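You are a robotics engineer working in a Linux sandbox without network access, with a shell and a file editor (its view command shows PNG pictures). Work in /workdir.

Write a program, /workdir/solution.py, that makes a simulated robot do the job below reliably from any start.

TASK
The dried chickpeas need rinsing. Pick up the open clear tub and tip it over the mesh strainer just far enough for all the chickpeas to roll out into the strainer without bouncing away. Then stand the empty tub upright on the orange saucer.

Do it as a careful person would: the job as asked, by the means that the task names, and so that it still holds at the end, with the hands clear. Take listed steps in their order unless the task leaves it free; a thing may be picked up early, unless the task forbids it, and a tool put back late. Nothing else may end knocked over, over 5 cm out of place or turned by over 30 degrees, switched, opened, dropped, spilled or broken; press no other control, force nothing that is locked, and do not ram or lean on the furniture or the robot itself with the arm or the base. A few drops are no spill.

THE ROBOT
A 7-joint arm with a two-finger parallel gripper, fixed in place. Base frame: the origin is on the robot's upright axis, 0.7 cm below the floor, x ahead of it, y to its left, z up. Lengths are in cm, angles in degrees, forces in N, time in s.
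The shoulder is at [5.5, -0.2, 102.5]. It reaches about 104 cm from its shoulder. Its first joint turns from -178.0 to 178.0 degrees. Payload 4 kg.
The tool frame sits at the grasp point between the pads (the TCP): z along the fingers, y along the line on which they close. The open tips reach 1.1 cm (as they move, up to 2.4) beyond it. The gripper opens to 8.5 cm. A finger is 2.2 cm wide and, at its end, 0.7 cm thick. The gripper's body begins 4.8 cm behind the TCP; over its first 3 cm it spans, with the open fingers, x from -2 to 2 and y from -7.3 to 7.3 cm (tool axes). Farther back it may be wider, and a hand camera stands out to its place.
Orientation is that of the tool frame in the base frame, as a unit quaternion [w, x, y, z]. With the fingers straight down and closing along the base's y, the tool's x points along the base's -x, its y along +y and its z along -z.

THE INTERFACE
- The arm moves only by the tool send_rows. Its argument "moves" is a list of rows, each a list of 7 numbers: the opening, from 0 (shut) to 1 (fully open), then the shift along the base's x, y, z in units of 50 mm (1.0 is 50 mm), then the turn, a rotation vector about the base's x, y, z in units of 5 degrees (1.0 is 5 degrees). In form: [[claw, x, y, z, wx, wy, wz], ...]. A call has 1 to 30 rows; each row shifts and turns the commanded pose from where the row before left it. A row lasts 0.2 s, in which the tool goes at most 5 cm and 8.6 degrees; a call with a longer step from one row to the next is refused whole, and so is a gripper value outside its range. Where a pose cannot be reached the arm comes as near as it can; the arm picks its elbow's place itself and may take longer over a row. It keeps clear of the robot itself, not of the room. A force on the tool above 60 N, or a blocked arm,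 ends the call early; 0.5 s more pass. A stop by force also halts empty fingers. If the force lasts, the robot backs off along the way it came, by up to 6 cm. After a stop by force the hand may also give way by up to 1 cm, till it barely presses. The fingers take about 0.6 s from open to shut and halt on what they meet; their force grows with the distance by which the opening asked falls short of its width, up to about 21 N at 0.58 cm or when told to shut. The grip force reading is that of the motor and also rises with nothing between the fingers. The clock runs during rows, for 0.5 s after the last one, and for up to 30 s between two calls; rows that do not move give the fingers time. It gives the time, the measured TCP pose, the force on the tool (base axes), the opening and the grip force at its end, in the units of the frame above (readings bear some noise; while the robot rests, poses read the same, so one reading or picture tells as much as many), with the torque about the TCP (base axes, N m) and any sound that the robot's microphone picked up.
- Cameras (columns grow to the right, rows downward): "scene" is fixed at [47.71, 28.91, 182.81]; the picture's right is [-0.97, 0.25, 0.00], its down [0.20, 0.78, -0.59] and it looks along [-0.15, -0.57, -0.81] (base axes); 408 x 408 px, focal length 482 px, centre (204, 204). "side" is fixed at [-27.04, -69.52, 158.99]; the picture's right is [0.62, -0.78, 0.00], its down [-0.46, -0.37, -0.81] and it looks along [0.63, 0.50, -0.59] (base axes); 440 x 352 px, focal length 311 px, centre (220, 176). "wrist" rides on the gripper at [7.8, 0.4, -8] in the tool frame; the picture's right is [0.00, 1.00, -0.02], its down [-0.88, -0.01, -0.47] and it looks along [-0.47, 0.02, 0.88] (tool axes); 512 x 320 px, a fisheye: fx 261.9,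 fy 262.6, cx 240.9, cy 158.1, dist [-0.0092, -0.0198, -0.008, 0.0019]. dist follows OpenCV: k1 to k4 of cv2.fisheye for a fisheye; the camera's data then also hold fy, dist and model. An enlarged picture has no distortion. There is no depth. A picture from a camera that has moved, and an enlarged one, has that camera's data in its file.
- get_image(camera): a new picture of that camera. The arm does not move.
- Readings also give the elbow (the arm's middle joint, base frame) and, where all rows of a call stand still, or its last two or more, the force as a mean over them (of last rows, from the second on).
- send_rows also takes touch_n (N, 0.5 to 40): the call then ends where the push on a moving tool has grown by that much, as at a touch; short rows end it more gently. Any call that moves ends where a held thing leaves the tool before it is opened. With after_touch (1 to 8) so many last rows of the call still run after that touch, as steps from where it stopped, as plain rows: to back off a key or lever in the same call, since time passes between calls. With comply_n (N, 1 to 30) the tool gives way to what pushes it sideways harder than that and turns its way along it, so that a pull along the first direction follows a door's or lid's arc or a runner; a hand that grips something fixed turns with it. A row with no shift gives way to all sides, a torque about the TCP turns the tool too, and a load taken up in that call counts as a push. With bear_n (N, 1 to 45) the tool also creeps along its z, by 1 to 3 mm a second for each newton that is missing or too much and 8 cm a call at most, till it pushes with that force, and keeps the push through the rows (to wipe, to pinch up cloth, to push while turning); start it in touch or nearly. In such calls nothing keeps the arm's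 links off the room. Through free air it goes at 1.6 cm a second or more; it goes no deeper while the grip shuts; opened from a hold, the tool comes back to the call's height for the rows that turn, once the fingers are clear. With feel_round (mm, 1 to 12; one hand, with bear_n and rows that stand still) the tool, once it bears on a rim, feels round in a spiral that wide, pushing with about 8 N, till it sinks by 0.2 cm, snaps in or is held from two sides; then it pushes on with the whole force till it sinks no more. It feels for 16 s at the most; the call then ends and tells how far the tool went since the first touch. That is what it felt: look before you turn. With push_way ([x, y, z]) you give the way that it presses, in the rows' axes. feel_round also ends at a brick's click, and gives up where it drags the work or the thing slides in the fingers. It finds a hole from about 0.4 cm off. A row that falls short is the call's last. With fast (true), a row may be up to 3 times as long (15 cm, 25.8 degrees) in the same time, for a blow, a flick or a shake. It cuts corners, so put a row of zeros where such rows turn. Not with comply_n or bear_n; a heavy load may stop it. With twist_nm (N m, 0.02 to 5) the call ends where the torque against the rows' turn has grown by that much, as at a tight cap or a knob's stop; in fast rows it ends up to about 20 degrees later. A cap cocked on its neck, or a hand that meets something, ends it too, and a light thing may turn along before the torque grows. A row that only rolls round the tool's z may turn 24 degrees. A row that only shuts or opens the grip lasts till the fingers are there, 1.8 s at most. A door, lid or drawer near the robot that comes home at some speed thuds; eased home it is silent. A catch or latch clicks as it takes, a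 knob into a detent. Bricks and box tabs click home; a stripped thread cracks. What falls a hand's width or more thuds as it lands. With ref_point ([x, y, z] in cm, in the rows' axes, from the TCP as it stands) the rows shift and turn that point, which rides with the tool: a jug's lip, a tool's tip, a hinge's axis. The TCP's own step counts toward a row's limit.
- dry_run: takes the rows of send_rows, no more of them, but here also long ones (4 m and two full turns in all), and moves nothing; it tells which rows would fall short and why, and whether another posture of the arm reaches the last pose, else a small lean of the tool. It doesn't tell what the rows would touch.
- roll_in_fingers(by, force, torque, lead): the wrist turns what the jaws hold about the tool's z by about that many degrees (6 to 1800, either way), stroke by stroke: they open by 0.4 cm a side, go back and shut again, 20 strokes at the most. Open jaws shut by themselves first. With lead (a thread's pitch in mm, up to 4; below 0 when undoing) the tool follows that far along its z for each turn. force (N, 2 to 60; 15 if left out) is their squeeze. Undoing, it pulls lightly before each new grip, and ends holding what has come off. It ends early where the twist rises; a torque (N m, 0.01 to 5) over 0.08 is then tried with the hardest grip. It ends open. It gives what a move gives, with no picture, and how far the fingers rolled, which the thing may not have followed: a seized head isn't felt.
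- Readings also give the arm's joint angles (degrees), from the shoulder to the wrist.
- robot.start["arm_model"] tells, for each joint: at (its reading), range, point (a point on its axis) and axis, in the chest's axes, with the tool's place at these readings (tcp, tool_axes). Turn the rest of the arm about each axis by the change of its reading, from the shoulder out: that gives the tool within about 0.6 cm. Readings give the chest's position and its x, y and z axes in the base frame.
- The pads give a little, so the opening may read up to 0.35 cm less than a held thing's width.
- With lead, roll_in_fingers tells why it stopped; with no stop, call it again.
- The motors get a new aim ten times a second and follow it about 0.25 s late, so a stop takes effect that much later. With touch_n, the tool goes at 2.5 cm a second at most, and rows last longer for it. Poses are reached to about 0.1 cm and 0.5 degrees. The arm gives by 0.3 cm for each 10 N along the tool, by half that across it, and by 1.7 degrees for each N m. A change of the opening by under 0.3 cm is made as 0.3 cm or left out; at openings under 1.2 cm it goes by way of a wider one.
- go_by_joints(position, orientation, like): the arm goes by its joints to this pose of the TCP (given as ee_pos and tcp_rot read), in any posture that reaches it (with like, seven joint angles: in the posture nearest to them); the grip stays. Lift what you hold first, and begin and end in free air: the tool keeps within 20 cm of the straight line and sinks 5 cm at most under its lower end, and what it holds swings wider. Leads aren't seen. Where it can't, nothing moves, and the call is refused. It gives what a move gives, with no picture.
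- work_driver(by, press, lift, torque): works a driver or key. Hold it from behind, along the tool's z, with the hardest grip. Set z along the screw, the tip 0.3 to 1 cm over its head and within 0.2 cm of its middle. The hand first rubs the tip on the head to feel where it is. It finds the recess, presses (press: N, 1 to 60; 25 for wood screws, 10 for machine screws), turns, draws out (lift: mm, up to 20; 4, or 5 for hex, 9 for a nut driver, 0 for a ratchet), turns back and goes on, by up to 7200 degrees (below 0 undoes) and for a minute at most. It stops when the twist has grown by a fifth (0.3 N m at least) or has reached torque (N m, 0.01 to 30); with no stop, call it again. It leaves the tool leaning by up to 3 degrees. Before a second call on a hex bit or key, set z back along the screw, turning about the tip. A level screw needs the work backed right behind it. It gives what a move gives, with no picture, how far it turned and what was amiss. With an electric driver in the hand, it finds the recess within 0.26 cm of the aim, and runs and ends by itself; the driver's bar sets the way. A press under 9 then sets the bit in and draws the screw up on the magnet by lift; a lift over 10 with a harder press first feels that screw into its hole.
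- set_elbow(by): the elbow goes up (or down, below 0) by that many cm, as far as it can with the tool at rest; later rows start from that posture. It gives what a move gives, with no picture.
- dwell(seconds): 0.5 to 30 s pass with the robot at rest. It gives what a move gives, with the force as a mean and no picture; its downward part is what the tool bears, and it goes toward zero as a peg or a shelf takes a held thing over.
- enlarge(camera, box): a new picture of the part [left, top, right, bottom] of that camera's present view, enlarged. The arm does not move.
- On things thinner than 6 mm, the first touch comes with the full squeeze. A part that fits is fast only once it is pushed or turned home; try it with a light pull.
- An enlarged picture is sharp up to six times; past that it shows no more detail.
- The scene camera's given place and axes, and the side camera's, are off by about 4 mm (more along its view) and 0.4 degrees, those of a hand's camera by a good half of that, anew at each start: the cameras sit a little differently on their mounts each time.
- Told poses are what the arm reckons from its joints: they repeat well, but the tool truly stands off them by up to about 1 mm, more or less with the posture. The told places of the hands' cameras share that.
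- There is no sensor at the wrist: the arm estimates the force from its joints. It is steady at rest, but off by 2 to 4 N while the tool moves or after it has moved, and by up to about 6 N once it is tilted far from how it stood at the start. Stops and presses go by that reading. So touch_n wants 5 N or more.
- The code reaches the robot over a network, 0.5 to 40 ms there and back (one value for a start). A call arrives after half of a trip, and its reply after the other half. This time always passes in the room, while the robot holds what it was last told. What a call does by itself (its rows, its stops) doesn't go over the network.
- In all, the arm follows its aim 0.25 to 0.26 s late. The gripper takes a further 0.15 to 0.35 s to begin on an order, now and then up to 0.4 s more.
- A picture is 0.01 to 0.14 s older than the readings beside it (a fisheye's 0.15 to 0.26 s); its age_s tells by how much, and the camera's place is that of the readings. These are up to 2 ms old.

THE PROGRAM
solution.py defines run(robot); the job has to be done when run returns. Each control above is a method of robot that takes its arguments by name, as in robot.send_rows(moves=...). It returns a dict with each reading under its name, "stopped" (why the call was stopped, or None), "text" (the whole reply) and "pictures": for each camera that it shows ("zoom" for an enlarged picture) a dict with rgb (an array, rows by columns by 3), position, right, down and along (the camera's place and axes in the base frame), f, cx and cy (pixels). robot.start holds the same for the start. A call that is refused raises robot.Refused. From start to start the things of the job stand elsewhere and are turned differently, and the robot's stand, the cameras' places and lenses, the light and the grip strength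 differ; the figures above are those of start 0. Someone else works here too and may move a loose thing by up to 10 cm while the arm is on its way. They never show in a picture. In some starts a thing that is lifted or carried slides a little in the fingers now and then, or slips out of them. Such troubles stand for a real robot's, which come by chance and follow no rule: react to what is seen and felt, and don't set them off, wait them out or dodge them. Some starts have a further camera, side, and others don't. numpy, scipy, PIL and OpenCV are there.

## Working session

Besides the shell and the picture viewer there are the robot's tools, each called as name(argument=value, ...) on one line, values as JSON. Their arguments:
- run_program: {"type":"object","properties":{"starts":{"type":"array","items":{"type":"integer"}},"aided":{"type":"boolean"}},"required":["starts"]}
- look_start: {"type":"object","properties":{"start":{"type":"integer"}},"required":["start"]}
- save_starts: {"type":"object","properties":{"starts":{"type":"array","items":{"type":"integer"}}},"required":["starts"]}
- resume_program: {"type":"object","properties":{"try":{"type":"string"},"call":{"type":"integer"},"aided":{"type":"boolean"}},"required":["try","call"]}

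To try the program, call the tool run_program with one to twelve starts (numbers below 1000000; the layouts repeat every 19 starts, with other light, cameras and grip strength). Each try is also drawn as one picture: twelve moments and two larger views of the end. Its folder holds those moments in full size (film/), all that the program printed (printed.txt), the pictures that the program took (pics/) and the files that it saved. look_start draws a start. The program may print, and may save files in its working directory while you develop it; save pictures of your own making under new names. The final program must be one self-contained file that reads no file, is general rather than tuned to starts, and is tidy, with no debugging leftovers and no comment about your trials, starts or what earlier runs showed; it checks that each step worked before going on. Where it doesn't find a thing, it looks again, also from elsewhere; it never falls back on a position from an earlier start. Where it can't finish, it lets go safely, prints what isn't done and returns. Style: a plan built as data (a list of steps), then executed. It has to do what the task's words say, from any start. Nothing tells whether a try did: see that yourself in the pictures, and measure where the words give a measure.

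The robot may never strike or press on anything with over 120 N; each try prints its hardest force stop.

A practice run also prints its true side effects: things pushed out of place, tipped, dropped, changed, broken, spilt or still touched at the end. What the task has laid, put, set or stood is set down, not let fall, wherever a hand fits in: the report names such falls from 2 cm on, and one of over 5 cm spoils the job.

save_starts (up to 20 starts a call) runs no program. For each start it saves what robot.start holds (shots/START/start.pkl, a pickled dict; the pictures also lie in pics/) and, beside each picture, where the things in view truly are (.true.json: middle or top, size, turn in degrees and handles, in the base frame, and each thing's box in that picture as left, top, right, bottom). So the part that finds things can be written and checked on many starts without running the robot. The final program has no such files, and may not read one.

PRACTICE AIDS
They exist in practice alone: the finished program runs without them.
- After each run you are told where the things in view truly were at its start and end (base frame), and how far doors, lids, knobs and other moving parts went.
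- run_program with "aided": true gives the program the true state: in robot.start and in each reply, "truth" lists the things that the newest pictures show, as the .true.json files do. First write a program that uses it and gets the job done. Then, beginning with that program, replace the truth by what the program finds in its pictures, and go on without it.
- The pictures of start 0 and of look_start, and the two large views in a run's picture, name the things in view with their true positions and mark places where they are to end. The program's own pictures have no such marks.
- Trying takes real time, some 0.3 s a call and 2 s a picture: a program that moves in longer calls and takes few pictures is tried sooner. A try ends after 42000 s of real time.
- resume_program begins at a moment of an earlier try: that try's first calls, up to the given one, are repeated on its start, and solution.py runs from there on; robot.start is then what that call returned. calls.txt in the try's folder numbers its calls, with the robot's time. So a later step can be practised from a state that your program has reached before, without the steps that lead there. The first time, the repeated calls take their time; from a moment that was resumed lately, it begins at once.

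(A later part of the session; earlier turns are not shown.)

View /workdir/dev/m.png

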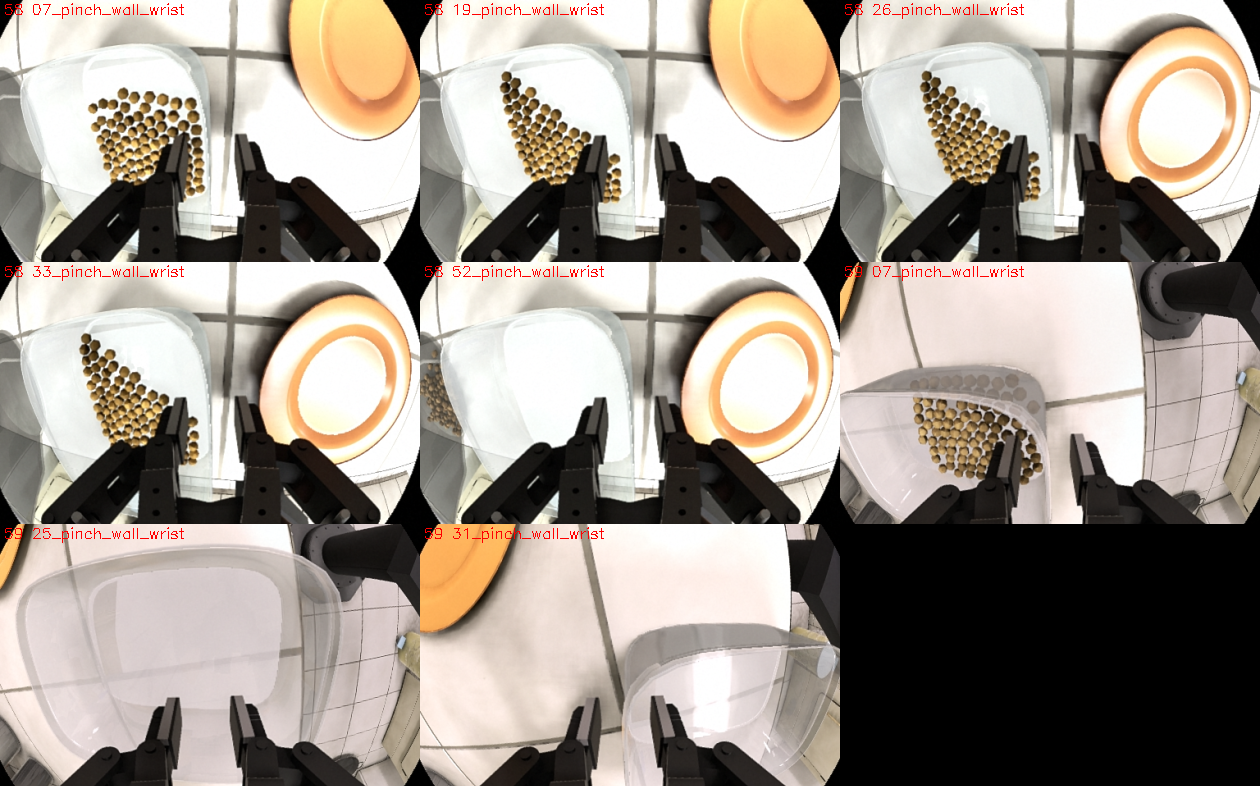

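```bash
cd /workdir && ls dev && cat dev/build.sh dev/ed.py && wc -l dev/p*.py && cat dev/p1_geometry.py dev/p2_vision.py
```

```text
aided1.py
build.sh
data.py
ed.py
ev1.py
ev10.py
ev2.py
ev3.py
ev4.py
ev4b.py
ev5.py
ev6.py
ev9.py
final.py
kin.py
lib0.py
lib1.py
m.png
mont.py
o2.py
o3.py
offline.py
p1_geometry.py
p2_vision.py
p3_arm.py
p4_job.py
p9_log.py
percep.py
scene_a.png
scene_b.png
shape.py
shape2.py
shape3.py
sheet.py
showlog.py
stats.py
summ.py
vis.py
wrist_a.png
x1.py
x2.py
x3.py
x4.py
#!/bin/bash
# build.sh [extra files appended for practice]
cd /workdir; cat dev/p[1-4]_*.py > dev/final.py; cat dev/final.py "$@" > solution.py; python3 -c "import solution"
def sub(f,a,b):
    s=open(f).read(); assert s.count(a)==1,(a,s.count(a)); open(f,'w').write(s.replace(a,b))
def cut(f,a,b,new):
    s=open(f).read(); i=s.index(a); j=s.index(b,i) if b else len(s); open(f,'w').write(s[:i]+new+s[j:])
G,V,A,J=['/workdir/dev/'+n for n in ('p1_geometry.py','p2_vision.py','p3_arm.py','p4_job.py')]
  131 dev/p1_geometry.py
  244 dev/p2_vision.py
  133 dev/p3_arm.py
  446 dev/p4_job.py
   58 dev/p9_log.py
  189 dev/percep.py
 1201 total
"""Tip the chickpeas from the clear tub into the strainer, then stand the tub on the saucer.

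The things are found by fitting their outlines to the pictures. The tub is pinched by one wall and
poured over the opposite one. PLAN, at the end of the file, lists the steps that run() works through.

Lengths are in cm and angles in degrees. A "place" is the array (x, y, z, yaw, scale) of an upright
thing, with x, y, z at the middle of its foot and the scale relative to the shapes given below.
"""
from collections import namedtuple
from itertools import dropwhile

import cv2
import numpy as np
from scipy.ndimage import map_coordinates
from scipy.spatial.transform import Rotation

UP = np.array([0.0, 0.0, 1.0])


class Setback(Exception):
    """A step did not work out."""


# ---------------------------------------------------------------- geometry

def heading(azimuth):
    return np.array([np.cos(np.radians(azimuth)), np.sin(np.radians(azimuth)), 0.0])


def azimuth_of(vector):
    return np.degrees(np.arctan2(vector[1], vector[0]))


def wrap(angle):
    return (angle + 180) % 360 - 180


def apart(a, b):
    """The level distance between two points or places."""
    return np.hypot(a[0] - b[0], a[1] - b[1])


def yawed(azimuth):
    return Rotation.from_rotvec(UP * np.radians(azimuth))


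def leaning(azimuth, angle):
    """The rotation that leans the upright by the angle toward the azimuth."""
    return Rotation.from_rotvec(heading(azimuth + 90) * np.radians(angle))


def fingers_down(camera_azimuth):
    return yawed(camera_azimuth) * Rotation.from_rotvec([np.pi, 0, 0])


def grid(*axes):
    return np.stack(np.meshgrid(*axes, indexing="ij"), -1).reshape(-1, len(axes)).astype(float)


def span(reach, step):
    return step * np.arange(-round(reach / step), round(reach / step) + 1)


def loop(half_x, half_y, height, squareness, count=64):
    """Points on a level superellipse."""
    angle = np.linspace(0, 2 * np.pi, count, endpoint=False)
    cos, sin = np.cos(angle), np.sin(angle)
    radius = (abs(cos) ** squareness + abs(sin) ** squareness) ** (-1 / squareness)
    return np.c_[half_x * radius * cos, half_y * radius * sin, np.full(count, height)]


def ring(radius, height):
    return loop(radius, radius, height, 2)


def block(*ranges):
    return grid(*(np.linspace(low, high, int((high - low) / 1.5) + 2) for low, high in ranges))


def stand(shape, places):
    """The points of a shape as it stands at each of the places."""
    turns = Rotation.from_rotvec(np.radians(places[:, 3:4]) * UP).as_matrix() * places[:, 4, None, None]
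    points = shape.reshape(-1, 3) @ turns.transpose(0, 2, 1) + places[:, None, :3]
    return points.reshape(-1, *shape.shape)


class Pose:
    def __init__(self, position, rotation):
        self.position, self.rotation = np.array(position, float), rotation

    def __mul__(self, other):
        return Pose(self.apply(other.position), self.rotation * other.rotation)

    def apply(self, points):
        return np.asarray(points) @ self.rotation.as_matrix().T + self.position

    def inverse(self):
        return Pose(-self.rotation.inv().apply(self.position), self.rotation.inv())

    def shifted(self, by):
        return Pose(self.position + by, self.rotation)

    def backed(self, by):
        """This pose, drawn back along its own z."""
        return Pose(self.apply(-by * UP), self.rotation)


# ---------------------------------------------------------------- shapes

TUB_HEIGHT = 6.15
TUB = np.array([loop(7.2, 5.38, TUB_HEIGHT, 4.9), loop(6.5, 4.85, 0.15, 4.9)])     # rim and floor
TUB_WALLS = [(6.85, 6), (5.13, 5)] * 2      # each wall's distance from the middle where it is pinched, and its lean
STRAINER_HEIGHT = 12.2
STRAINER = np.array([ring(12.95, STRAINER_HEIGHT)] * 2 + [ring(7.35, 0.2)])        # rim, counted twice, and foot
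SAUCER_RADIUS, SAUCER_EDGE, SAUCER_SEAT = 6.97, 1.4, 1.75
FINGERTIP = 2.4                             # how far the shut fingers reach beyond the TCP
HAND = np.vstack([                          # fingers, body, camera and wrist in the tool frame
    block((-1.2, 1.2), (-3, 3), (-3, FINGERTIP)), block((-2, 2), (-5, 5), (-5, -3)),
    block((-2, 2), (-6.8, 6.8), (-10, -5)), block((4, 11), (-2, 2), (-12, -6.5)),
    block((4, 9), (-4.8, 4.8), (-19, -13)), block((-6.5, -4), (-2, 2), (-14, -8.5)),
    *(ring(4.6, z)[::4] for z in range(-34, -7, 2))])


def gap_to_strainer(points, strainer):
    """The least distance from the points to the strainer's wall, from within or without."""
    foot, rim = np.array([[8.0, 0.0], [12.8, STRAINER_HEIGHT]]) * strainer[4]
    offsets = np.c_[apart(points.T, strainer), points[:, 2] - strainer[2]] - foot
    share = np.clip(offsets @ (rim - foot) / np.sum((rim - foot) ** 2), 0, 1)
    return np.linalg.norm(offsets - np.outer(share, rim - foot), axis=1).min() - 0.8


# ---------------------------------------------------------------- seeing

EDGE_WAYS = 12          # directions in which edges are told apart
NO_EVIDENCE = 0.1       # the edge support granted where the picture can't show anything


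def oriented_edges(rgb):
    """One map per direction, near 1 on any clear edge that runs that way, be it faint or strong."""
    channels = np.dstack([rgb.sum(2), rgb[..., 0] - rgb[..., 2]])
    y, x = np.mgrid[-9:10, -9:10]
    responses = []
    for angle in np.arange(EDGE_WAYS) * np.pi / EDGE_WAYS:
        along, across = x * np.cos(angle) + y * np.sin(angle), y * np.cos(angle) - x * np.sin(angle)
        kernel = across * np.exp(-0.5 * ((across / 1.1) ** 2 + (along / 3.5) ** 2))
        responses.append(cv2.filter2D(channels, -1, 2 * kernel / abs(kernel).sum()))
    responses = np.array(responses)
    noise = np.maximum(np.median(abs(responses[:, ::4, ::4]), (0, 1, 2)), np.float32([0.6, 0.15]))
    energy = ((responses / noise) ** 2).sum(3)
    return energy / (cv2.dilate(energy.max(0), np.ones((5, 5))) + 25)


class Picture:
    """A picture together with its camera's geometry."""

    def __init__(self, data):
        self.rgb = np.asarray(data["rgb"], np.float32)
        self.size = np.array(self.rgb.shape[1::-1])
        self.eye = np.array(data["position"], float)
        self.axes = np.array([data["right"], data["down"], data["along"]], float)
        self.focal = np.array([data["f"], data.get("fy", data["f"])])
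        self.centre = np.array([data["cx"], data["cy"]]) - 0.5
        self.fisheye = data["dist"] if data.get("model") == "fisheye" else None
        unclipped = self.rgb[self.rgb.max(2) < 250]
        white = np.median(unclipped[unclipped.sum(1) >= np.percentile(unclipped.sum(1), 40)], 0)
        self.red, self.green, self.blue = cv2.split(self.rgb / np.maximum(white, 1))
        self.warmth = self.red - self.blue
        self.blind = np.ones(self.warmth.shape, bool)
        self.blind[1:-1, 1:-1] = False
        self.sharp_edges, self.wide_edges = None, {}

    def project(self, points):
        local = (points - self.eye) @ self.axes.T
        if self.fisheye is None:
            gain = 1 / np.maximum(local[..., 2], 1e-3)
        else:
            off_axis = np.hypot(local[..., 0], local[..., 1]) + 1e-9
            angle = np.minimum(np.arctan2(off_axis, local[..., 2]), 1.5)
            gain = angle * np.polyval([*self.fisheye[::-1], 1], angle ** 2) / off_axis
        return self.centre + self.focal * local[..., :2] * gain[..., None]

    def rough_ray(self, pixel):
        x, y = (pixel - self.centre) / self.focal
        z = 1 if self.fisheye is None else np.cos(np.hypot(x, y)) / np.sinc(np.hypot(x, y) / np.pi)
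        return np.array([x, y, z]) @ self.axes / np.linalg.norm([x, y, z])

    def pixels_per_cm(self, point):
        return self.focal[0] / np.linalg.norm(point[:3] - self.eye)

    def sample(self, image, points):
        return map_coordinates(image, np.moveaxis(self.project(points), -1, 0)[::-1], order=1)

    def covered_by(self, points, grown):
        """The mask of what the points enclose in the picture, grown (or shrunk) by so many pixels."""
        hull = cv2.convexHull(np.rint(self.project(points.reshape(-1, 3))).astype(np.int32))
        mask = cv2.fillConvexPoly(np.zeros(self.warmth.shape, np.uint8), hull, 1)
        return (cv2.dilate if grown > 0 else cv2.erode)(mask, np.ones((2 * abs(grown) + 1,) * 2)) > 0

    def disregard(self, points):
        """Leave out the edges within the outline of a thing that is in the way."""
        self.blind |= self.covered_by(points, 8)
        self.wide_edges.clear()

    def edges(self, slack):
        if self.sharp_edges is None:
            self.sharp_edges = oriented_edges(self.rgb)
        if slack not in self.wide_edges:
            disc = cv2.getStructuringElement(cv2.MORPH_ELLIPSE, (2 * slack + 1,) * 2)
            wide = np.array([cv2.GaussianBlur(cv2.dilate(edges * ~self.blind, disc), (0, 0), 0.6 * slack)
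                             for edges in self.sharp_edges])
            wide -= 0.5 * np.roll(wide, EDGE_WAYS // 2, 0)      # clutter has edges that run crosswise too
            wide[:, self.blind] = NO_EVIDENCE
            self.wide_edges[slack] = wide
        return self.wide_edges[slack]

    def support(self, outlines, slack):
        """How well each outline (a set of closed loops) follows edges, give or take slack pixels."""
        pixels = self.project(outlines)
        tangent = np.roll(pixels, -1, -2) - np.roll(pixels, 1, -2)
        way = np.rint(np.arctan2(tangent[..., 1], tangent[..., 0]) * EDGE_WAYS / np.pi).astype(int) % EDGE_WAYS
        pixels = np.clip(np.rint(pixels), 0, self.size - 1).astype(int)
        return self.edges(int(np.clip(round(slack), 1, 10)))[way, pixels[..., 1], pixels[..., 0]].mean((-2, -1))


def maximise(score, start, spread, rounds=10, count=160):
    """Climb from the start by the cross-entropy method; entries without spread stay as they are."""
    random = np.random.default_rng(0)
    best = mean = np.array(start, float)
    covariance = np.diag(np.square(spread))
    for _ in range(rounds):
        samples = np.vstack([best, mean, random.multivariate_normal(mean, covariance, count)])
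        scores = score(samples)
        elite = samples[np.argsort(-scores)[:count // 8]]
        covariance = 0.3 * covariance + 0.7 * (elite - mean).T @ (elite - mean) / len(elite)
        best, mean = elite[0], elite.mean(0)
    return best, scores.max()


def best_of(results):
    return max(results, key=lambda result: result[1], default=(None, 0))


def search(score, candidates, spread, slacks, keep=4):
    """Refine the best few candidates with less and less slack; gives the winner and its score."""
    spread = np.array(spread, float)
    scores = np.concatenate([score(candidates[i:i + 1000], slacks[0]) for i in range(0, len(candidates), 1000)])
    results = []
    for _ in range(min(keep, len(candidates))):
        best = candidates[scores.argmax()]
        scores[(abs(candidates - best) <= 3 * spread).all(1)] = -np.inf
        for slack in slacks:
            best, value = maximise(lambda samples: score(samples, slack), best, spread * slack / slacks[0])
        results.append((best, value))
    return best_of(results)


def outline_score(pictures, shape, near):
    """Rates places by the edges along the shape's outline, favouring those level with near."""
    def score(places, slack):
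        outlines = stand(shape, places)
        supports = [picture.support(outlines, slack * picture.pixels_per_cm(near)) for picture in pictures]
        return np.mean(supports, 0) - 0.003 * (places[:, 2] - near[2]) ** 2
    return score


def saucer_score(picture):
    """Rates places by how much warmer the colour is just inside the saucer's edge than just outside."""
    def score(places, slack):
        rings = np.array([ring(SAUCER_RADIUS + offset, SAUCER_EDGE) for offset in (-slack, slack)])
        warmth = picture.sample(picture.warmth, stand(rings, places))
        step = warmth[:, 0] - warmth[:, 1]
        return (step / (abs(step) + 0.15)).mean(1)
    return score


def find_saucer(picture):
    """The saucer anywhere in the picture, its distance judged by its size."""
    orange = (picture.warmth > 0.38) & (picture.red - picture.green > 0.15 * picture.warmth)
    orange = cv2.morphologyEx(orange.astype(np.uint8), cv2.MORPH_CLOSE, np.ones((5, 5)))
    _, _, stats, middles = cv2.connectedComponentsWithStats(orange)
    results = []
    for blob in 1 + np.argsort(-stats[1:, cv2.CC_STAT_AREA])[:5]:
        sight = picture.rough_ray(middles[blob]) * 2 * SAUCER_RADIUS * picture.focal[0] / stats[blob, 2:4].max()
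        if apart(picture.eye + sight, (0, 0)) < 120:
            places = np.array([[*(picture.eye + stretch * sight + [x, y, -SAUCER_EDGE]), 0, 1]
                               for stretch, x, y in grid(1 + span(0.3, 0.05), span(3, 1), span(3, 1))])
            results.append(search(saucer_score(picture), places, [1, 1, 1.5, 0, 0], (0.8, 0.3), keep=1))
    return best_of(results)


def first_saucer(pictures):
    """The saucer's place in the first picture that shows it plainly, and that picture."""
    for picture in pictures:
        saucer, score = find_saucer(picture)
        if score > 0.5:
            return saucer, picture
    return None, None


def find_saucer_near(picture, near, reach):
    places = near + grid(span(reach, 1), span(reach, 1), 0, 0, 0)
    return search(saucer_score(picture), places, [0.7, 0.7, 0, 0, 0], (0.8, 0.3), keep=2)


def find_strainer(pictures, near, reach, height_doubt):
    places = near + grid(span(reach, 1), span(reach, 1), span(height_doubt, 1.5), 0, 0)
    return search(outline_score(pictures, STRAINER, near), places, [0.7, 0.7, height_doubt / 2, 0, 0], (0.8, 0.4))


def find_tub(pictures, near, reach, height_doubt):
    places = near + grid(span(reach, 0.8), span(reach, 0.8), span(height_doubt, 1.5), np.arange(-90, 90, 7.5), 0)
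    return search(outline_score(pictures, TUB, near), places, [0.5, 0.5, 0.7, 4, 0], (0.6, 0.3, 0.12))


def gauge_tub(pictures, near):
    """The tub's place and true size, from pictures taken at different spots."""
    outline = outline_score(pictures, TUB, near)
    places = np.array([at_height(near, pictures[0].eye, near[2] + rise) for rise in span(2.4, 0.4)])
    return search(lambda places, slack: outline(places, slack) - 10 * (places[:, 4] - 1) ** 2,
                  places, [0.2, 0.2, 0.3, 1, 0.01], (0.3, 0.12), keep=2)


def at_height(place, eye, height):
    """The place at that height which looks the same from the eye."""
    stretch = (height - eye[2]) / (place[2] - eye[2])
    return np.array([*(eye + stretch * (place[:3] - eye)), place[3], stretch * place[4]])


def speckled_spots(picture, near, reach, count):
    """The places level with near that look most like a patch of chickpeas, with their scores."""
    spots = near + grid(span(reach, 1), span(reach, 1), 0, 0, 0)
    speckle = abs(cv2.cornerMinEigenVal(picture.green, 7) * cv2.cornerMinEigenVal(picture.warmth, 7)) ** 0.25
    scores = (np.median(picture.sample(speckle, spots[:, None, :3] + grid(span(2, 1), span(2, 1), 0.7)), 1)
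              - picture.sample(speckle, spots[:, None, :3] + ring(9, 0)).mean(1))
    results = []
    for _ in range(count):
        top, close = scores.max(), apart(spots.T, spots[scores.argmax()]) < 9
        if top > 0.015:
            results.append((spots[close & (scores > top / 2)].mean(0), top))
        scores[close] = 0
    return results


def find_filled_tub(picture, near, reach):
    results = []
    for spot, speckle in speckled_spots(picture, near, reach, 3):
        place, score = find_tub([picture], spot, 4, 1.5)
        results.append((place, score - 4 * max(0, 0.05 - speckle)))
    return best_of(results)


def find_slide(picture, hand, outline):
    """How the held tub has moved from the outline that it had in the tool frame, and the fit's score."""
    pivot = 1.5 * UP

    def score(moves, slack):
        turns = Rotation.from_rotvec(np.radians(moves[:, 3:])).as_matrix()
        points = (outline.reshape(-1, 3) + moves[:, None, :3] - pivot) @ turns.transpose(0, 2, 1) + pivot
        support = picture.support(hand.apply(points).reshape(-1, *outline.shape),
                                  slack * picture.pixels_per_cm(hand.apply(pivot)))
        return support - 0.01 * ((moves / [1.5, 0.4, 10, 4, 6, 3]) ** 2).sum(1)

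    moves = grid(span(2.5, 0.5), 0, np.arange(-0.9, 5, 0.3), span(6, 6), span(16, 4), 0)
    move, value = search(score, moves, [0.25, 0.15, 0.25, 1.5, 2, 1.5], (0.3, 0.15, 0.08))
    turn = Rotation.from_rotvec(np.radians(move[3:]))
    return Pose(turn.apply(move[:3] - pivot) + pivot, turn), value


def shows_chickpeas(picture, opening):
    """Whether any chickpea is in plain sight through an opening, given as a loop."""
    brown = ((picture.warmth > np.maximum(0.3 * picture.red, 0.13))
             & (picture.red - picture.green > 0.05 * picture.warmth) & picture.covered_by(opening, -3))
    return cv2.erode(brown.astype(np.uint8), np.ones((4, 4))).sum() > 3
```

```bash
cd /workdir && cat dev/p3_arm.py
```

```text
# ---------------------------------------------------------------- the robot

class Arm:
    """Checked moves and pictures on top of the robot's controls."""

    def __init__(self, robot):
        self.robot, start = robot, robot.start
        self.opening = 1.0
        self.note(start)
        model = start["arm_model"]
        chest = Pose(start["chest position"], Rotation.from_matrix(np.transpose(start["chest axes"])))
        self.model_angles, self.limits = np.array(model["at"]), np.transpose(model["range"])
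        self.model_points, self.model_axes = chest.apply(model["point"]), chest.rotation.apply(model["axis"])
        self.model_tool = Pose(chest.apply(model["tcp"]), self.pose.rotation)
        self.foot = self.model_points[0] * [1, 1, 0]
        self.wrist_eye = self.pose.inverse().apply(start["pictures"]["wrist"]["position"])
        self.fixed_eyes = {camera: np.array(picture["position"], float)
                           for camera, picture in start["pictures"].items() if camera != "wrist"}

    def note(self, reply):
        w, x, y, z = reply["tcp_rot"]
        self.pose = Pose(reply["ee_pos"], Rotation.from_quat([x, y, z, w]))
        self.angles, self.grip_width = reply["joint angles"], reply["grip_width"]
        return reply.get("stopped")

    def bearing(self, point):
        return azimuth_of(point[:3] - self.foot)

    def radius(self, point):
        return apart(point, self.foot)

    def point_at(self, bearing, radius, height):
        return self.foot + radius * heading(bearing) + height * UP

    def drawn_in(self, point, radius, height):
        """The point, at another height and no farther than radius from the robot."""
        return self.point_at(self.bearing(point), min(self.radius(point), radius), height)

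    def linkage(self, angles):
        """The tool's pose at these joint angles, with a point and a direction for each joint's axis."""
        chain, points, axes = Pose(np.zeros(3), Rotation.identity()), [], []
        for point, axis, turn in zip(self.model_points, self.model_axes, np.radians(angles - self.model_angles)):
            points.append(chain.apply(point))
            axes.append(chain.rotation.apply(axis))
            rotation = Rotation.from_rotvec(axis * turn)
            chain = chain * Pose(point - rotation.apply(point), rotation)
        return chain * self.model_tool, np.array(points), np.array(axes)

    def posture(self, pose):
        """Joint angles for the pose with the elbow up and the arm in one plane, and how far they miss it."""
        bearing = self.bearing(pose.position)
        angles = np.array([bearing, 25, 0, 85, 0, 60, wrap(azimuth_of(pose.rotation.apply([1, 0, 0])) - bearing)])
        for _ in range(40):
            tool, points, axes = self.linkage(angles)
            error = np.r_[pose.position - tool.position, 30 * (pose.rotation * tool.rotation.inv()).as_rotvec()]
            if np.linalg.norm(error) < 0.05:
                break
            jacobian = np.c_[np.cross(axes, tool.position - points), 30 * axes].T * [1, 1, 0, 1, 1, 1, 1]
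            step = np.degrees(np.linalg.solve(jacobian.T @ jacobian + 4 * np.eye(7), jacobian.T @ error))
            angles = np.clip(angles + step * 15 / max(15, abs(step).max()), *self.limits)
        return angles, np.linalg.norm(error)

    def confirm(self, pose, stopped):
        if stopped:
            raise Setback(f"a move was stopped ({stopped})")
        if (np.linalg.norm(self.pose.position - pose.position) > 1
                or (self.pose.rotation * pose.rotation.inv()).magnitude() > np.radians(4)):
            raise Setback("the arm fell short of a pose")

    def swing(self, pose):
        """Go through free air by the joints or, if that is refused, by rows along the same way."""
        angles, _ = self.posture(pose)
        x, y, z, w = pose.rotation.as_quat().tolist()
        try:
            reply = self.robot.go_by_joints(position=pose.position.tolist(), orientation=[w, x, y, z],
                                            like=angles.tolist())
            self.confirm(pose, self.note(reply))
        except self.robot.Refused:
            way = [self.linkage(between)[0] for between in np.linspace(self.angles, angles, 9)[1:-1]]
            self.glide([*way, pose])

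    def follow(self, path, speed, turn_speed, **options):
        """Send the rows for straight lines through the poses; gives why they were stopped, if so."""
        rows = []
        for start, end in zip([self.pose, *path], path):
            shift = end.position - start.position
            turn = np.degrees((end.rotation * start.rotation.inv()).as_rotvec())
            count = 1 + int(max(np.linalg.norm(shift) / speed, np.linalg.norm(turn) / turn_speed) / 0.2)
            rows += [[self.opening, *(np.r_[shift, turn] / (5 * count)).tolist()]] * count
        for first in range(0, len(rows), 30):
            stopped = self.note(self.robot.send_rows(moves=rows[first:first + 30], **options))
            if stopped:
                return stopped
        return None

    def glide(self, path, speed=10, turn_speed=20):
        self.confirm(path[-1], self.follow(path, speed, turn_speed))

    def creep(self, pose, force):
        """Go slowly toward the pose until something is touched; gives the distance that is left."""
        self.follow([pose], 2, 10, touch_n=force)
        return np.linalg.norm(self.pose.position - pose.position)

    def grip(self, opening):
        self.opening = opening
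        self.note(self.robot.send_rows(moves=[[opening, 0, 0, 0, 0, 0, 0]] * 5))

    def wait(self, seconds):
        self.note(self.robot.dwell(seconds=seconds))

    def look(self, camera):
        self.wait(0.5)
        picture = Picture(self.robot.get_image(camera=camera)["pictures"][camera])
        picture.eye = self.fixed_eyes.get(camera, picture.eye)
        return picture

    def look_around(self):
        return {camera: self.look(camera) for camera in self.fixed_eyes}

    def look_closer(self, camera, picture, point, radius):
        """Enlarge what lies within the radius of the point; picture is the camera's present view."""
        half = min(radius * picture.pixels_per_cm(point), 0.4 * picture.size.min())
        middle = np.clip(picture.project(point), half, picture.size - half)
        box = [int(edge) for edge in (*(middle - half), *(middle + half))]
        return Picture(self.robot.enlarge(camera=camera, box=box)["pictures"]["zoom"])

    def look_from(self, eye, lean):
        """A picture from the wrist camera at that spot, with the fingers leaning away from the robot."""
        rotation = leaning(self.bearing(eye), -lean) * fingers_down(self.bearing(eye))
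        self.swing(Pose(eye - rotation.apply(self.wrist_eye), rotation))
        return self.look("wrist")
```

```bash
cd /workdir && cat dev/p4_job.py
```

```text
# ---------------------------------------------------------------- the job

MOVE_REACH = 13         # how far around its last place a thing is looked for
PINCH_DEPTH = 2.1       # of the TCP under the tub's rim
NARROW = 0.35           # the opening with which the fingers straddle the tub's wall
FIRM_HOLD = 2.6         # with less length of finger on the wall, the tub is put back and pinched anew
CARRY_RADIUS = 48       # the tub is drawn in this near to the robot before it is swung round
CARRY_MARGIN = 5.5      # between the carried tub and the strainer's rim
LIP_DEPTH = 4           # of the pouring lip under the strainer's rim
HOVER_TILT, BRIMMING_TILT, FULL_TILT, TILT_STEP = 35, 80, 119, 3

Pinch = namedtuple("Pinch", "hand tub side")    # poses of the hand and the tub, and the camera's side (1 or -1)


class Job:
    """What is known of the things, and the steps that act on them.

    A held tub's pose has its origin at the middle of the foot and its x axis toward the pinched wall.
    """

    def __init__(self, robot):
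        self.arm = Arm(robot)
        self.tub = self.strainer = self.saucer = None   # places
        self.sightings = []                             # the strainer and the saucer as seen, and from where
        self.overview = None                            # the tub, enlarged, as the survey saw it
        self.fixed_views = {}                           # each fixed camera's picture from the survey
        self.pinch = None
        self.outline = None                             # the tub's loops in its own frame
        self.hold = None                                # the tub's pose in the tool frame
        self.tilt = 0
        self.tipped = False                             # the tub has been tipped, so it may be empty
        self.poured = False                             # it has been seen to be empty

    # ------------------------------------------------------------ finding

    def survey(self):
        arm = self.arm
        bearing, height = arm.bearing(arm.pose.position), arm.pose.apply(arm.wrist_eye)[2]
        if self.tub is not None:
            bearing, height = arm.bearing(self.tub), self.saucer[2] + 45
        else:
            saucer, picture = first_saucer(arm.look_around().values())
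            if saucer is not None:
                spots = [spot for spot, _ in speckled_spots(picture, saucer, 45, 3) if arm.radius(spot) < 80]
                bearing, height = arm.bearing([*spots, saucer][0]), saucer[2] + 45
        for turn in (0, 15, -15, 40, -40, 80, -80):
            missing = self.find_things(arm.look_from(arm.point_at(bearing + turn, 41, height), 42))
            if not missing:
                return
        raise Setback(f"the {missing} was not found")

    def find_things(self, picture):
        """Note the places of all three things, or name the one that the picture doesn't show."""
        self.fixed_views = self.arm.look_around()
        pictures = [picture, *self.fixed_views.values()]
        saucer, saucer_view = first_saucer(pictures)
        if saucer is None and self.saucer is not None:
            saucer, saucer_view = self.saucer_under_tub(picture), picture
        if saucer is None:
            return "saucer"
        if self.tipped:
            tub, _ = find_tub(pictures, self.tub, 20, 1.5)
            tub, score = find_tub([picture], tub, 2, 0)
        else:
            tub, score = find_filled_tub(picture, saucer, 55)
        if score < 0.42:
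            return "tub"
        strainer, _ = find_strainer([picture, self.fixed_views["scene"]], np.r_[tub[:2], saucer[2], 0, 1], 60, 1.5)
        strainer, score = find_strainer([picture], strainer, 3, 1.5)
        if score < 0.45:
            return "strainer"
        self.tub, self.sightings = tub, [(strainer, picture.eye), (saucer, saucer_view.eye)]
        self.settle_on_counter((self.saucer if self.tipped else saucer)[2])
        self.overview = None if self.tipped else self.arm.look_closer("wrist", picture, tub[:3] + 3 * UP, 12)
        return None

    def settle_on_counter(self, height):
        self.strainer, self.saucer = (at_height(place, eye, height) for place, eye in self.sightings)

    def saucer_under_tub(self, picture):
        """The saucer near its last place, where the tub may veil it; None if it isn't seen."""
        saucer, score = find_saucer_near(picture, self.saucer, MOVE_REACH)
        return saucer if score > (0.14 if apart(saucer, self.saucer) < 1.5 else 0.24) else None

    def measure_tub(self):
        """Look into the tub from above; with the overview, this also tells its size and the counter's height."""
        arm = self.arm
        eye = arm.point_at(arm.bearing(self.tub), min(arm.radius(self.tub) - 3, 60), self.tub[2] + 33)
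        picture = arm.look_from(eye, 34)
        if self.tipped:
            tub, _ = find_tub([picture], self.tub, MOVE_REACH, 0)
        else:
            tub, _ = find_filled_tub(picture, self.tub, MOVE_REACH)
        if tub is None:
            raise Setback("the tub is no longer where it was")
        close_up = arm.look_closer("wrist", picture, tub[:3] + 3 * UP, 12)
        tub, score = find_tub([close_up], tub, 3, 1.5)
        if score < 0.58:
            raise Setback("no upright tub is to be seen from above")
        if self.overview is not None:
            gauged, joint_score = gauge_tub([close_up, self.overview], tub)
            if joint_score > 0.8 * score:
                tub = gauged
            self.settle_on_counter(tub[2])
            self.align_fixed_cameras()
        if self.tipped and apart(tub, self.saucer) > 15:    # nearer by, the saucer's colour shows through
            self.poured = not shows_chickpeas(close_up, stand(TUB[1], tub[None]))
        self.tub, self.overview = tub, None
        return close_up

    def align_fixed_cameras(self):
        """Shift each fixed camera so that it sees the strainer where the more exact wrist camera does."""
        for camera, picture in self.fixed_views.items():
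            seen, score = find_strainer([picture], self.strainer, 2, 0)
            if score > 0.36:
                self.arm.fixed_eyes[camera] = picture.eye + self.strainer[:3] - seen[:3]

    # ------------------------------------------------------------ picking up

    def awkwardness(self, hand, side, place):
        """Rates a hand pose over a place: near the strainer, far out, stretched or much turned is bad."""
        arm, points = self.arm, hand.apply(HAND)
        angles, miss = arm.posture(hand)
        free_radius = max(arm.radius(place), arm.radius(self.strainer)) + 4
        return (5 * max(0, 3 - gap_to_strainer(points, self.strainer))
                + 1.5 * max(0, arm.radius(points.T).max() - free_radius)
                + 10 * miss + 0.5 * max(0, 40 - angles[3]) + max(0, abs(angles[6]) - 160)
                + abs(angles[6] - 90 * side) / 60)

    def choose_pinch(self):
        if apart(self.tub, self.strainer) < 12:
            raise Setback("the tub lies in the strainer, where the hand does not fit")
        *foot, yaw, scale = self.tub
        options = []
        for wall, (distance, lean) in enumerate(TUB_WALLS):
            tub = Pose(foot, yawed(yaw + 90 * wall))
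            for side in (1, -1):
                hand = tub * Pose([distance * scale, 0, TUB_HEIGHT * scale - PINCH_DEPTH],
                                  leaning(0, lean) * fingers_down(90 * side))
                wide_lip = wall % 2     # the narrow end pours from deeper in the strainer
                options.append((self.awkwardness(hand, side, self.tub) + 2 * wide_lip, Pinch(hand, tub, side)))
        return min(options, key=lambda option: option[0])[1]

    def tub_at_hand(self):
        """The tub's place as seen from close by, provided that it has not been moved."""
        tub, score = find_tub([self.arm.look("wrist")], self.tub, 3, 0)
        if score < 0.4 or apart(tub, self.tub) > 1.5 or abs(tub[3] - self.tub[3]) > 8:
            raise Setback("the tub is no longer where it was")
        return tub

    def reach_over_wall(self):
        arm, pinch = self.arm, self.choose_pinch()
        arm.swing(Pose(arm.drawn_in(pinch.hand.position, 54, self.rim_height() + 8), pinch.hand.rotation))
        arm.glide([pinch.hand.backed(8)])
        tub = self.tub_at_hand()
        tub[2] = (tub[2] + self.tub[2]) / 2
        correction = Pose(tub[:3], yawed(tub[3])) * Pose(self.tub[:3], yawed(self.tub[3])).inverse()
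        self.tub, self.pinch = tub, Pinch(correction * pinch.hand, correction * pinch.tub, pinch.side)
        self.outline = self.pinch.tub.inverse().apply(stand(TUB, tub[None])[0])

    def pinch_wall(self):
        arm, hand = self.arm, self.pinch.hand
        arm.grip(NARROW)
        arm.glide([hand.backed(6)])
        if arm.creep(hand, 8) > 1:
            raise Setback("the fingers met something on the way down")
        self.tub_at_hand()
        arm.grip(0)
        if not self.wall_in_fingers():
            raise Setback("the fingers did not close on the tub's wall")
        self.hold = hand.inverse() * self.pinch.tub

    def wall_in_fingers(self):
        return self.arm.opening == 0 and 0.08 < self.arm.grip_width < 0.8

    def check_hold(self, must_be_seen=False):
        """See how the tub now sits in the fingers; gives the wrist picture."""
        picture = self.arm.look("wrist")
        if not self.wall_in_fingers():
            raise Setback("the tub has slipped out of the fingers")
        first_hold = self.pinch.hand.inverse() * self.pinch.tub
        slide, score = find_slide(picture, self.arm.pose, first_hold.apply(self.outline))
        if score > 0.36:
            self.hold = slide * first_hold
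        elif must_be_seen:
            raise Setback("the tub is not to be seen in the fingers")
        return picture

    def require_firm_hold(self):
        rim = self.outline[0]
        if FINGERTIP - self.hold.apply(rim[rim[:, 0].argmax()])[2] < FIRM_HOLD:
            raise Setback("the tub has slid too far in the fingers")

    def held_tub(self):
        return self.arm.pose * self.hold

    def hand_for(self, tub):
        return tub * self.hold.inverse()

    def rim_height(self):
        return self.strainer[2] + STRAINER_HEIGHT * self.strainer[4]

    def way_up(self, tub):
        """Tub poses from just above a standing one to the carrying height, skirting the strainer."""
        low = tub.position + 4.5 * UP
        high = self.arm.drawn_in(low, CARRY_RADIUS, self.rim_height() + CARRY_MARGIN)
        way = [low, low + (high - low) * [0.6, 0.6, 0.9], high]
        for point in way[:2]:
            point += heading(azimuth_of(point - self.strainer[:3])) * max(0, 23 - apart(point, self.strainer))
        return [Pose(point, tub.rotation) for point in way]

    def lift(self):
        low, *onward = self.way_up(self.pinch.tub)
        self.arm.glide([self.arm.pose.shifted(2.5 * UP), self.hand_for(low)], speed=4)
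        self.check_hold(must_be_seen=True)
        self.require_firm_hold()
        self.arm.glide([self.hand_for(tub) for tub in onward])
        self.check_hold()
        self.require_firm_hold()

    # ------------------------------------------------------------ pouring

    def pouring_pose(self, tilt):
        """The hand pose that tips the tub toward the robot, its lip low in the middle of the strainer."""
        arm, points = self.arm, self.outline.reshape(-1, 3)
        # When the hand comes level, it veers aside to keep the wrist away from the shoulder.
        veer = np.interp(arm.radius(self.strainer), [46, 54, 58], [38, 26, 20])
        azimuth = arm.bearing(self.strainer) - veer * np.interp(tilt, [BRIMMING_TILT, 89, 95], [0, 0.85, 1])
        rotation, outward = leaning(azimuth, -tilt) * yawed(azimuth), heading(azimuth)
        turned = rotation.apply(points)
        along, lip = turned @ outward, turned[points[:, 0].argmin()]
        centred = -(along.max() + along.min()) / 2 - np.interp(tilt, [45, 65], [2, 0])
        shift = max(centred, min(2 - lip @ outward, 7 - along.max()))
        aside = -self.pinch.side * np.interp(tilt, [HOVER_TILT, 90], [2, 1])     # makes room for the camera
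        position = self.strainer[:3] + shift * outward + aside * heading(azimuth + 90)
        above, within = CARRY_MARGIN - turned[:, 2].min(), -LIP_DEPTH - lip[2]
        position[2] = self.rim_height() + np.interp(tilt, [HOVER_TILT, 60], [above, within])
        hand = self.hand_for(Pose(position, rotation))
        body = np.vstack([HAND, self.hold.apply(points), self.hold.apply(points) + 1.5 * UP])   # it may slide
        while gap_to_strainer(hand.apply(body), self.strainer) < 1.5:
            hand = hand.shifted(0.1 * UP)
        return hand

    def carry_to_strainer(self):
        for _ in range(3):
            self.arm.swing(self.pouring_pose(HOVER_TILT))
            self.tilt = HOVER_TILT
            picture = self.check_hold()
            self.require_firm_hold()
            if self.strainer_in_place(picture):
                return
        raise Setback("the strainer does not stay in its place")

    def strainer_in_place(self, picture):
        """Whether the strainer stands where it was; if it has been moved, note where to."""
        picture.disregard(self.held_tub().apply(self.outline))
        pictures = [picture, *self.arm.look_around().values()]
        here, score_here = find_strainer(pictures, self.strainer, 0, 0)
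        strainer, score = best_of([(here, score_here + 0.03), find_strainer(pictures, self.strainer, MOVE_REACH, 0)])
        if apart(strainer, self.strainer) < 1.5:
            return True
        if score < 0.3:
            raise Setback("the strainer is not to be seen")
        self.strainer = strainer
        return False

    def tip_to(self, tilt, turn_speed):
        tilts = np.linspace(self.tilt, tilt, 2 + int(abs(tilt - self.tilt) / 5))[1:]
        try:
            self.arm.glide([self.pouring_pose(angle) for angle in tilts], 6, turn_speed)
        finally:
            self.tilt = np.degrees(np.arccos(self.held_tub().rotation.apply(UP)[2]))

    def chickpeas_left(self, picture):
        return shows_chickpeas(picture, self.held_tub().apply(self.outline[0]))

    def pour(self):
        """Tip a little at a time until the tub is seen to be empty, and look again once it is tipped back."""
        self.tipped, least = True, 95
        for _ in range(3):
            self.tip_to(BRIMMING_TILT, 15)
            self.check_hold()
            self.tip_to(92, 12)
            for tilt in range(95, FULL_TILT + 1, TILT_STEP):
                self.tip_to(tilt, 2.5)
                self.arm.wait(1)
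                if tilt >= least and not self.chickpeas_left(self.arm.look("wrist")):
                    break
            self.tip_to(min(tilt + TILT_STEP, FULL_TILT), 2.5)      # for any that the fingers hide
            self.arm.wait(1.5)
            self.tip_to(BRIMMING_TILT, 15)
            self.tip_to(HOVER_TILT, 20)
            if not self.chickpeas_left(self.check_hold()):
                self.poured = True
                return
            least = tilt + 2 * TILT_STEP
        raise Setback("some chickpeas stay in the tub")

    # ------------------------------------------------------------ setting down

    def seat(self, rotation):
        return Pose(self.saucer[:3] + SAUCER_SEAT * self.saucer[4] * UP, rotation)

    def carry_to(self, tub):
        """Swing the tub round at the carrying height and bring it down to just above a standing pose."""
        low, middle, high = self.way_up(tub)
        self.arm.swing(self.hand_for(high))
        self.tilt = 0
        self.check_hold()
        self.arm.glide([self.hand_for(middle), self.hand_for(low)])

    def carry_to_saucer(self):
        seats = [self.seat(yawed(azimuth)) for azimuth in range(0, 360, 15)]
        seat = min(seats, key=lambda seat: self.awkwardness(self.hand_for(seat), self.pinch.side, self.saucer))
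        self.carry_to(seat)
        for _ in range(4):
            saucer = self.saucer_under_tub(self.check_hold())
            if saucer is None:
                saucer, picture = first_saucer(self.arm.look_around().values())
                if saucer is None:
                    raise Setback("the saucer is not to be seen")
                saucer = at_height(saucer, picture.eye, self.saucer[2])
            self.saucer = saucer
            if apart(self.held_tub().position, saucer) < 1.5:
                return
            self.arm.glide([self.hand_for(self.seat(seat.rotation).shifted(4.5 * UP))], speed=6)
        raise Setback("the tub could not be brought over the saucer")

    def lower_onto(self, tub):
        for _ in range(3):
            self.arm.glide([self.hand_for(tub.shifted(2.5 * UP))], speed=4)
            if self.arm.creep(self.hand_for(tub.shifted(-0.4 * UP)), 6) < 1.2:
                return
            self.check_hold()
        raise Setback("the tub meets something before it is down")

    def set_on_saucer(self):
        self.lower_onto(self.seat(yawed(azimuth_of(self.held_tub().rotation.apply([1, 0, 0])))))
        saucer = self.saucer_under_tub(self.arm.look("wrist"))
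        if saucer is not None and apart(saucer, self.saucer) > 2.5:
            raise Setback("the saucer is no longer where it was")

    def let_go(self):
        """Open the fingers and draw them out, up to where the hand is clear of the things."""
        arm = self.arm
        if self.hold is not None:
            self.tub[:2], self.tub[2] = self.held_tub().position[:2], self.saucer[2] + SAUCER_SEAT / 2
        self.hold, self.tilt = None, 0
        if arm.opening < NARROW:
            arm.grip(NARROW)
        if self.strainer is not None and arm.pose.position[2] < self.rim_height() + 7:
            out = arm.pose.backed(6)
            arm.glide([out], speed=5)
            arm.glide([Pose(arm.drawn_in(out.position, 54, self.rim_height() + 8), out.rotation)])
        arm.grip(1)

    def check_tub_on_saucer(self):
        saucer = self.saucer_under_tub(self.measure_tub())
        if saucer is None or apart(saucer, self.tub) > 2:
            raise Setback("the tub does not stand on the middle of the saucer")

    def check_strainer(self):
        """Look into the strainer from the robot's side, which also leaves the hand well clear."""
        arm = self.arm
        picture = arm.look_from(arm.point_at(arm.bearing(self.strainer) - 10, 41, self.strainer[2] + 45), 42)
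        strainer, _ = find_strainer([picture], self.strainer, MOVE_REACH, 0)
        close_up = arm.look_closer("wrist", picture, strainer[:3], 10)
        if not shows_chickpeas(close_up, stand(STRAINER[-1], strainer[None])):
            self.poured = False
            raise Setback("no chickpeas are to be seen there")

    # ------------------------------------------------------------ after a setback

    def put_back(self):
        """Stand the held tub where it was picked up."""
        if self.tilt > HOVER_TILT + 5:
            self.tip_to(HOVER_TILT, 15)
        tub, home = self.held_tub(), self.pinch.tub
        if np.linalg.norm(tub.position - home.position) > 8:
            if tub.position[2] < self.rim_height() + 2:
                self.arm.glide([self.hand_for(pose) for pose in self.way_up(tub)])
            self.carry_to(home)
        self.check_hold()
        self.lower_onto(home)
        self.let_go()

    def put_down_here(self):
        self.arm.creep(self.arm.pose.shifted((self.saucer[2] - self.held_tub().position[2]) * UP), 8)

    # ------------------------------------------------------------ working through steps

    def unpoured(self):
        return not self.poured

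    def carrying(self):
        return self.hold is not None and self.wall_in_fingers()

    def carry_out(self, step):
        """Take a step, if it is needed; gives whether it worked out."""
        try:
            if step.needed(self):
                step.action(self)
        except (Setback, self.arm.robot.Refused) as trouble:
            print(f"Could not {step.aim}: {trouble}.")
            return False
        return True


# ---------------------------------------------------------------- the plan

Step = namedtuple("Step", "aim action needed", defaults=[lambda job: True])

PLAN = [
    Step("find the tub, the strainer and the saucer", Job.survey),
    Step("measure the tub", Job.measure_tub),
    Step("bring the fingers over the tub's wall", Job.reach_over_wall),
    Step("pinch the wall", Job.pinch_wall),
    Step("lift the tub", Job.lift),
    Step("carry the tub over the strainer", Job.carry_to_strainer, Job.unpoured),
    Step("pour the chickpeas into the strainer", Job.pour, Job.unpoured),
    Step("carry the tub over the saucer", Job.carry_to_saucer),
    Step("stand the tub on the saucer", Job.set_on_saucer),
    Step("let go of the tub", Job.let_go),
    Step("see that the tub stands on the saucer", Job.check_tub_on_saucer),
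    Step("see that the chickpeas lie in the strainer", Job.check_strainer),
]
RECOVERY = [
    Step("put the tub back", Job.put_back, Job.carrying),
    Step("put the tub back at the second go", Job.put_back, Job.carrying),
    Step("put the tub down where it is", Job.put_down_here, Job.carrying),
    Step("free the hand", Job.let_go),
]
ATTEMPTS = 6


def run(robot):
    """Work through the plan; after a setback, free the hand and go through the plan again from the top."""
    job = Job(robot)
    for _ in range(ATTEMPTS):
        undone = list(dropwhile(job.carry_out, PLAN))
        if not undone:
            print("Done: the tub is emptied and stands on the saucer.")
            return
        for step in RECOVERY:
            job.carry_out(step)
    print("Not done: " + "; ".join(step.aim for step in undone if step.needed(job)) + ".")
```

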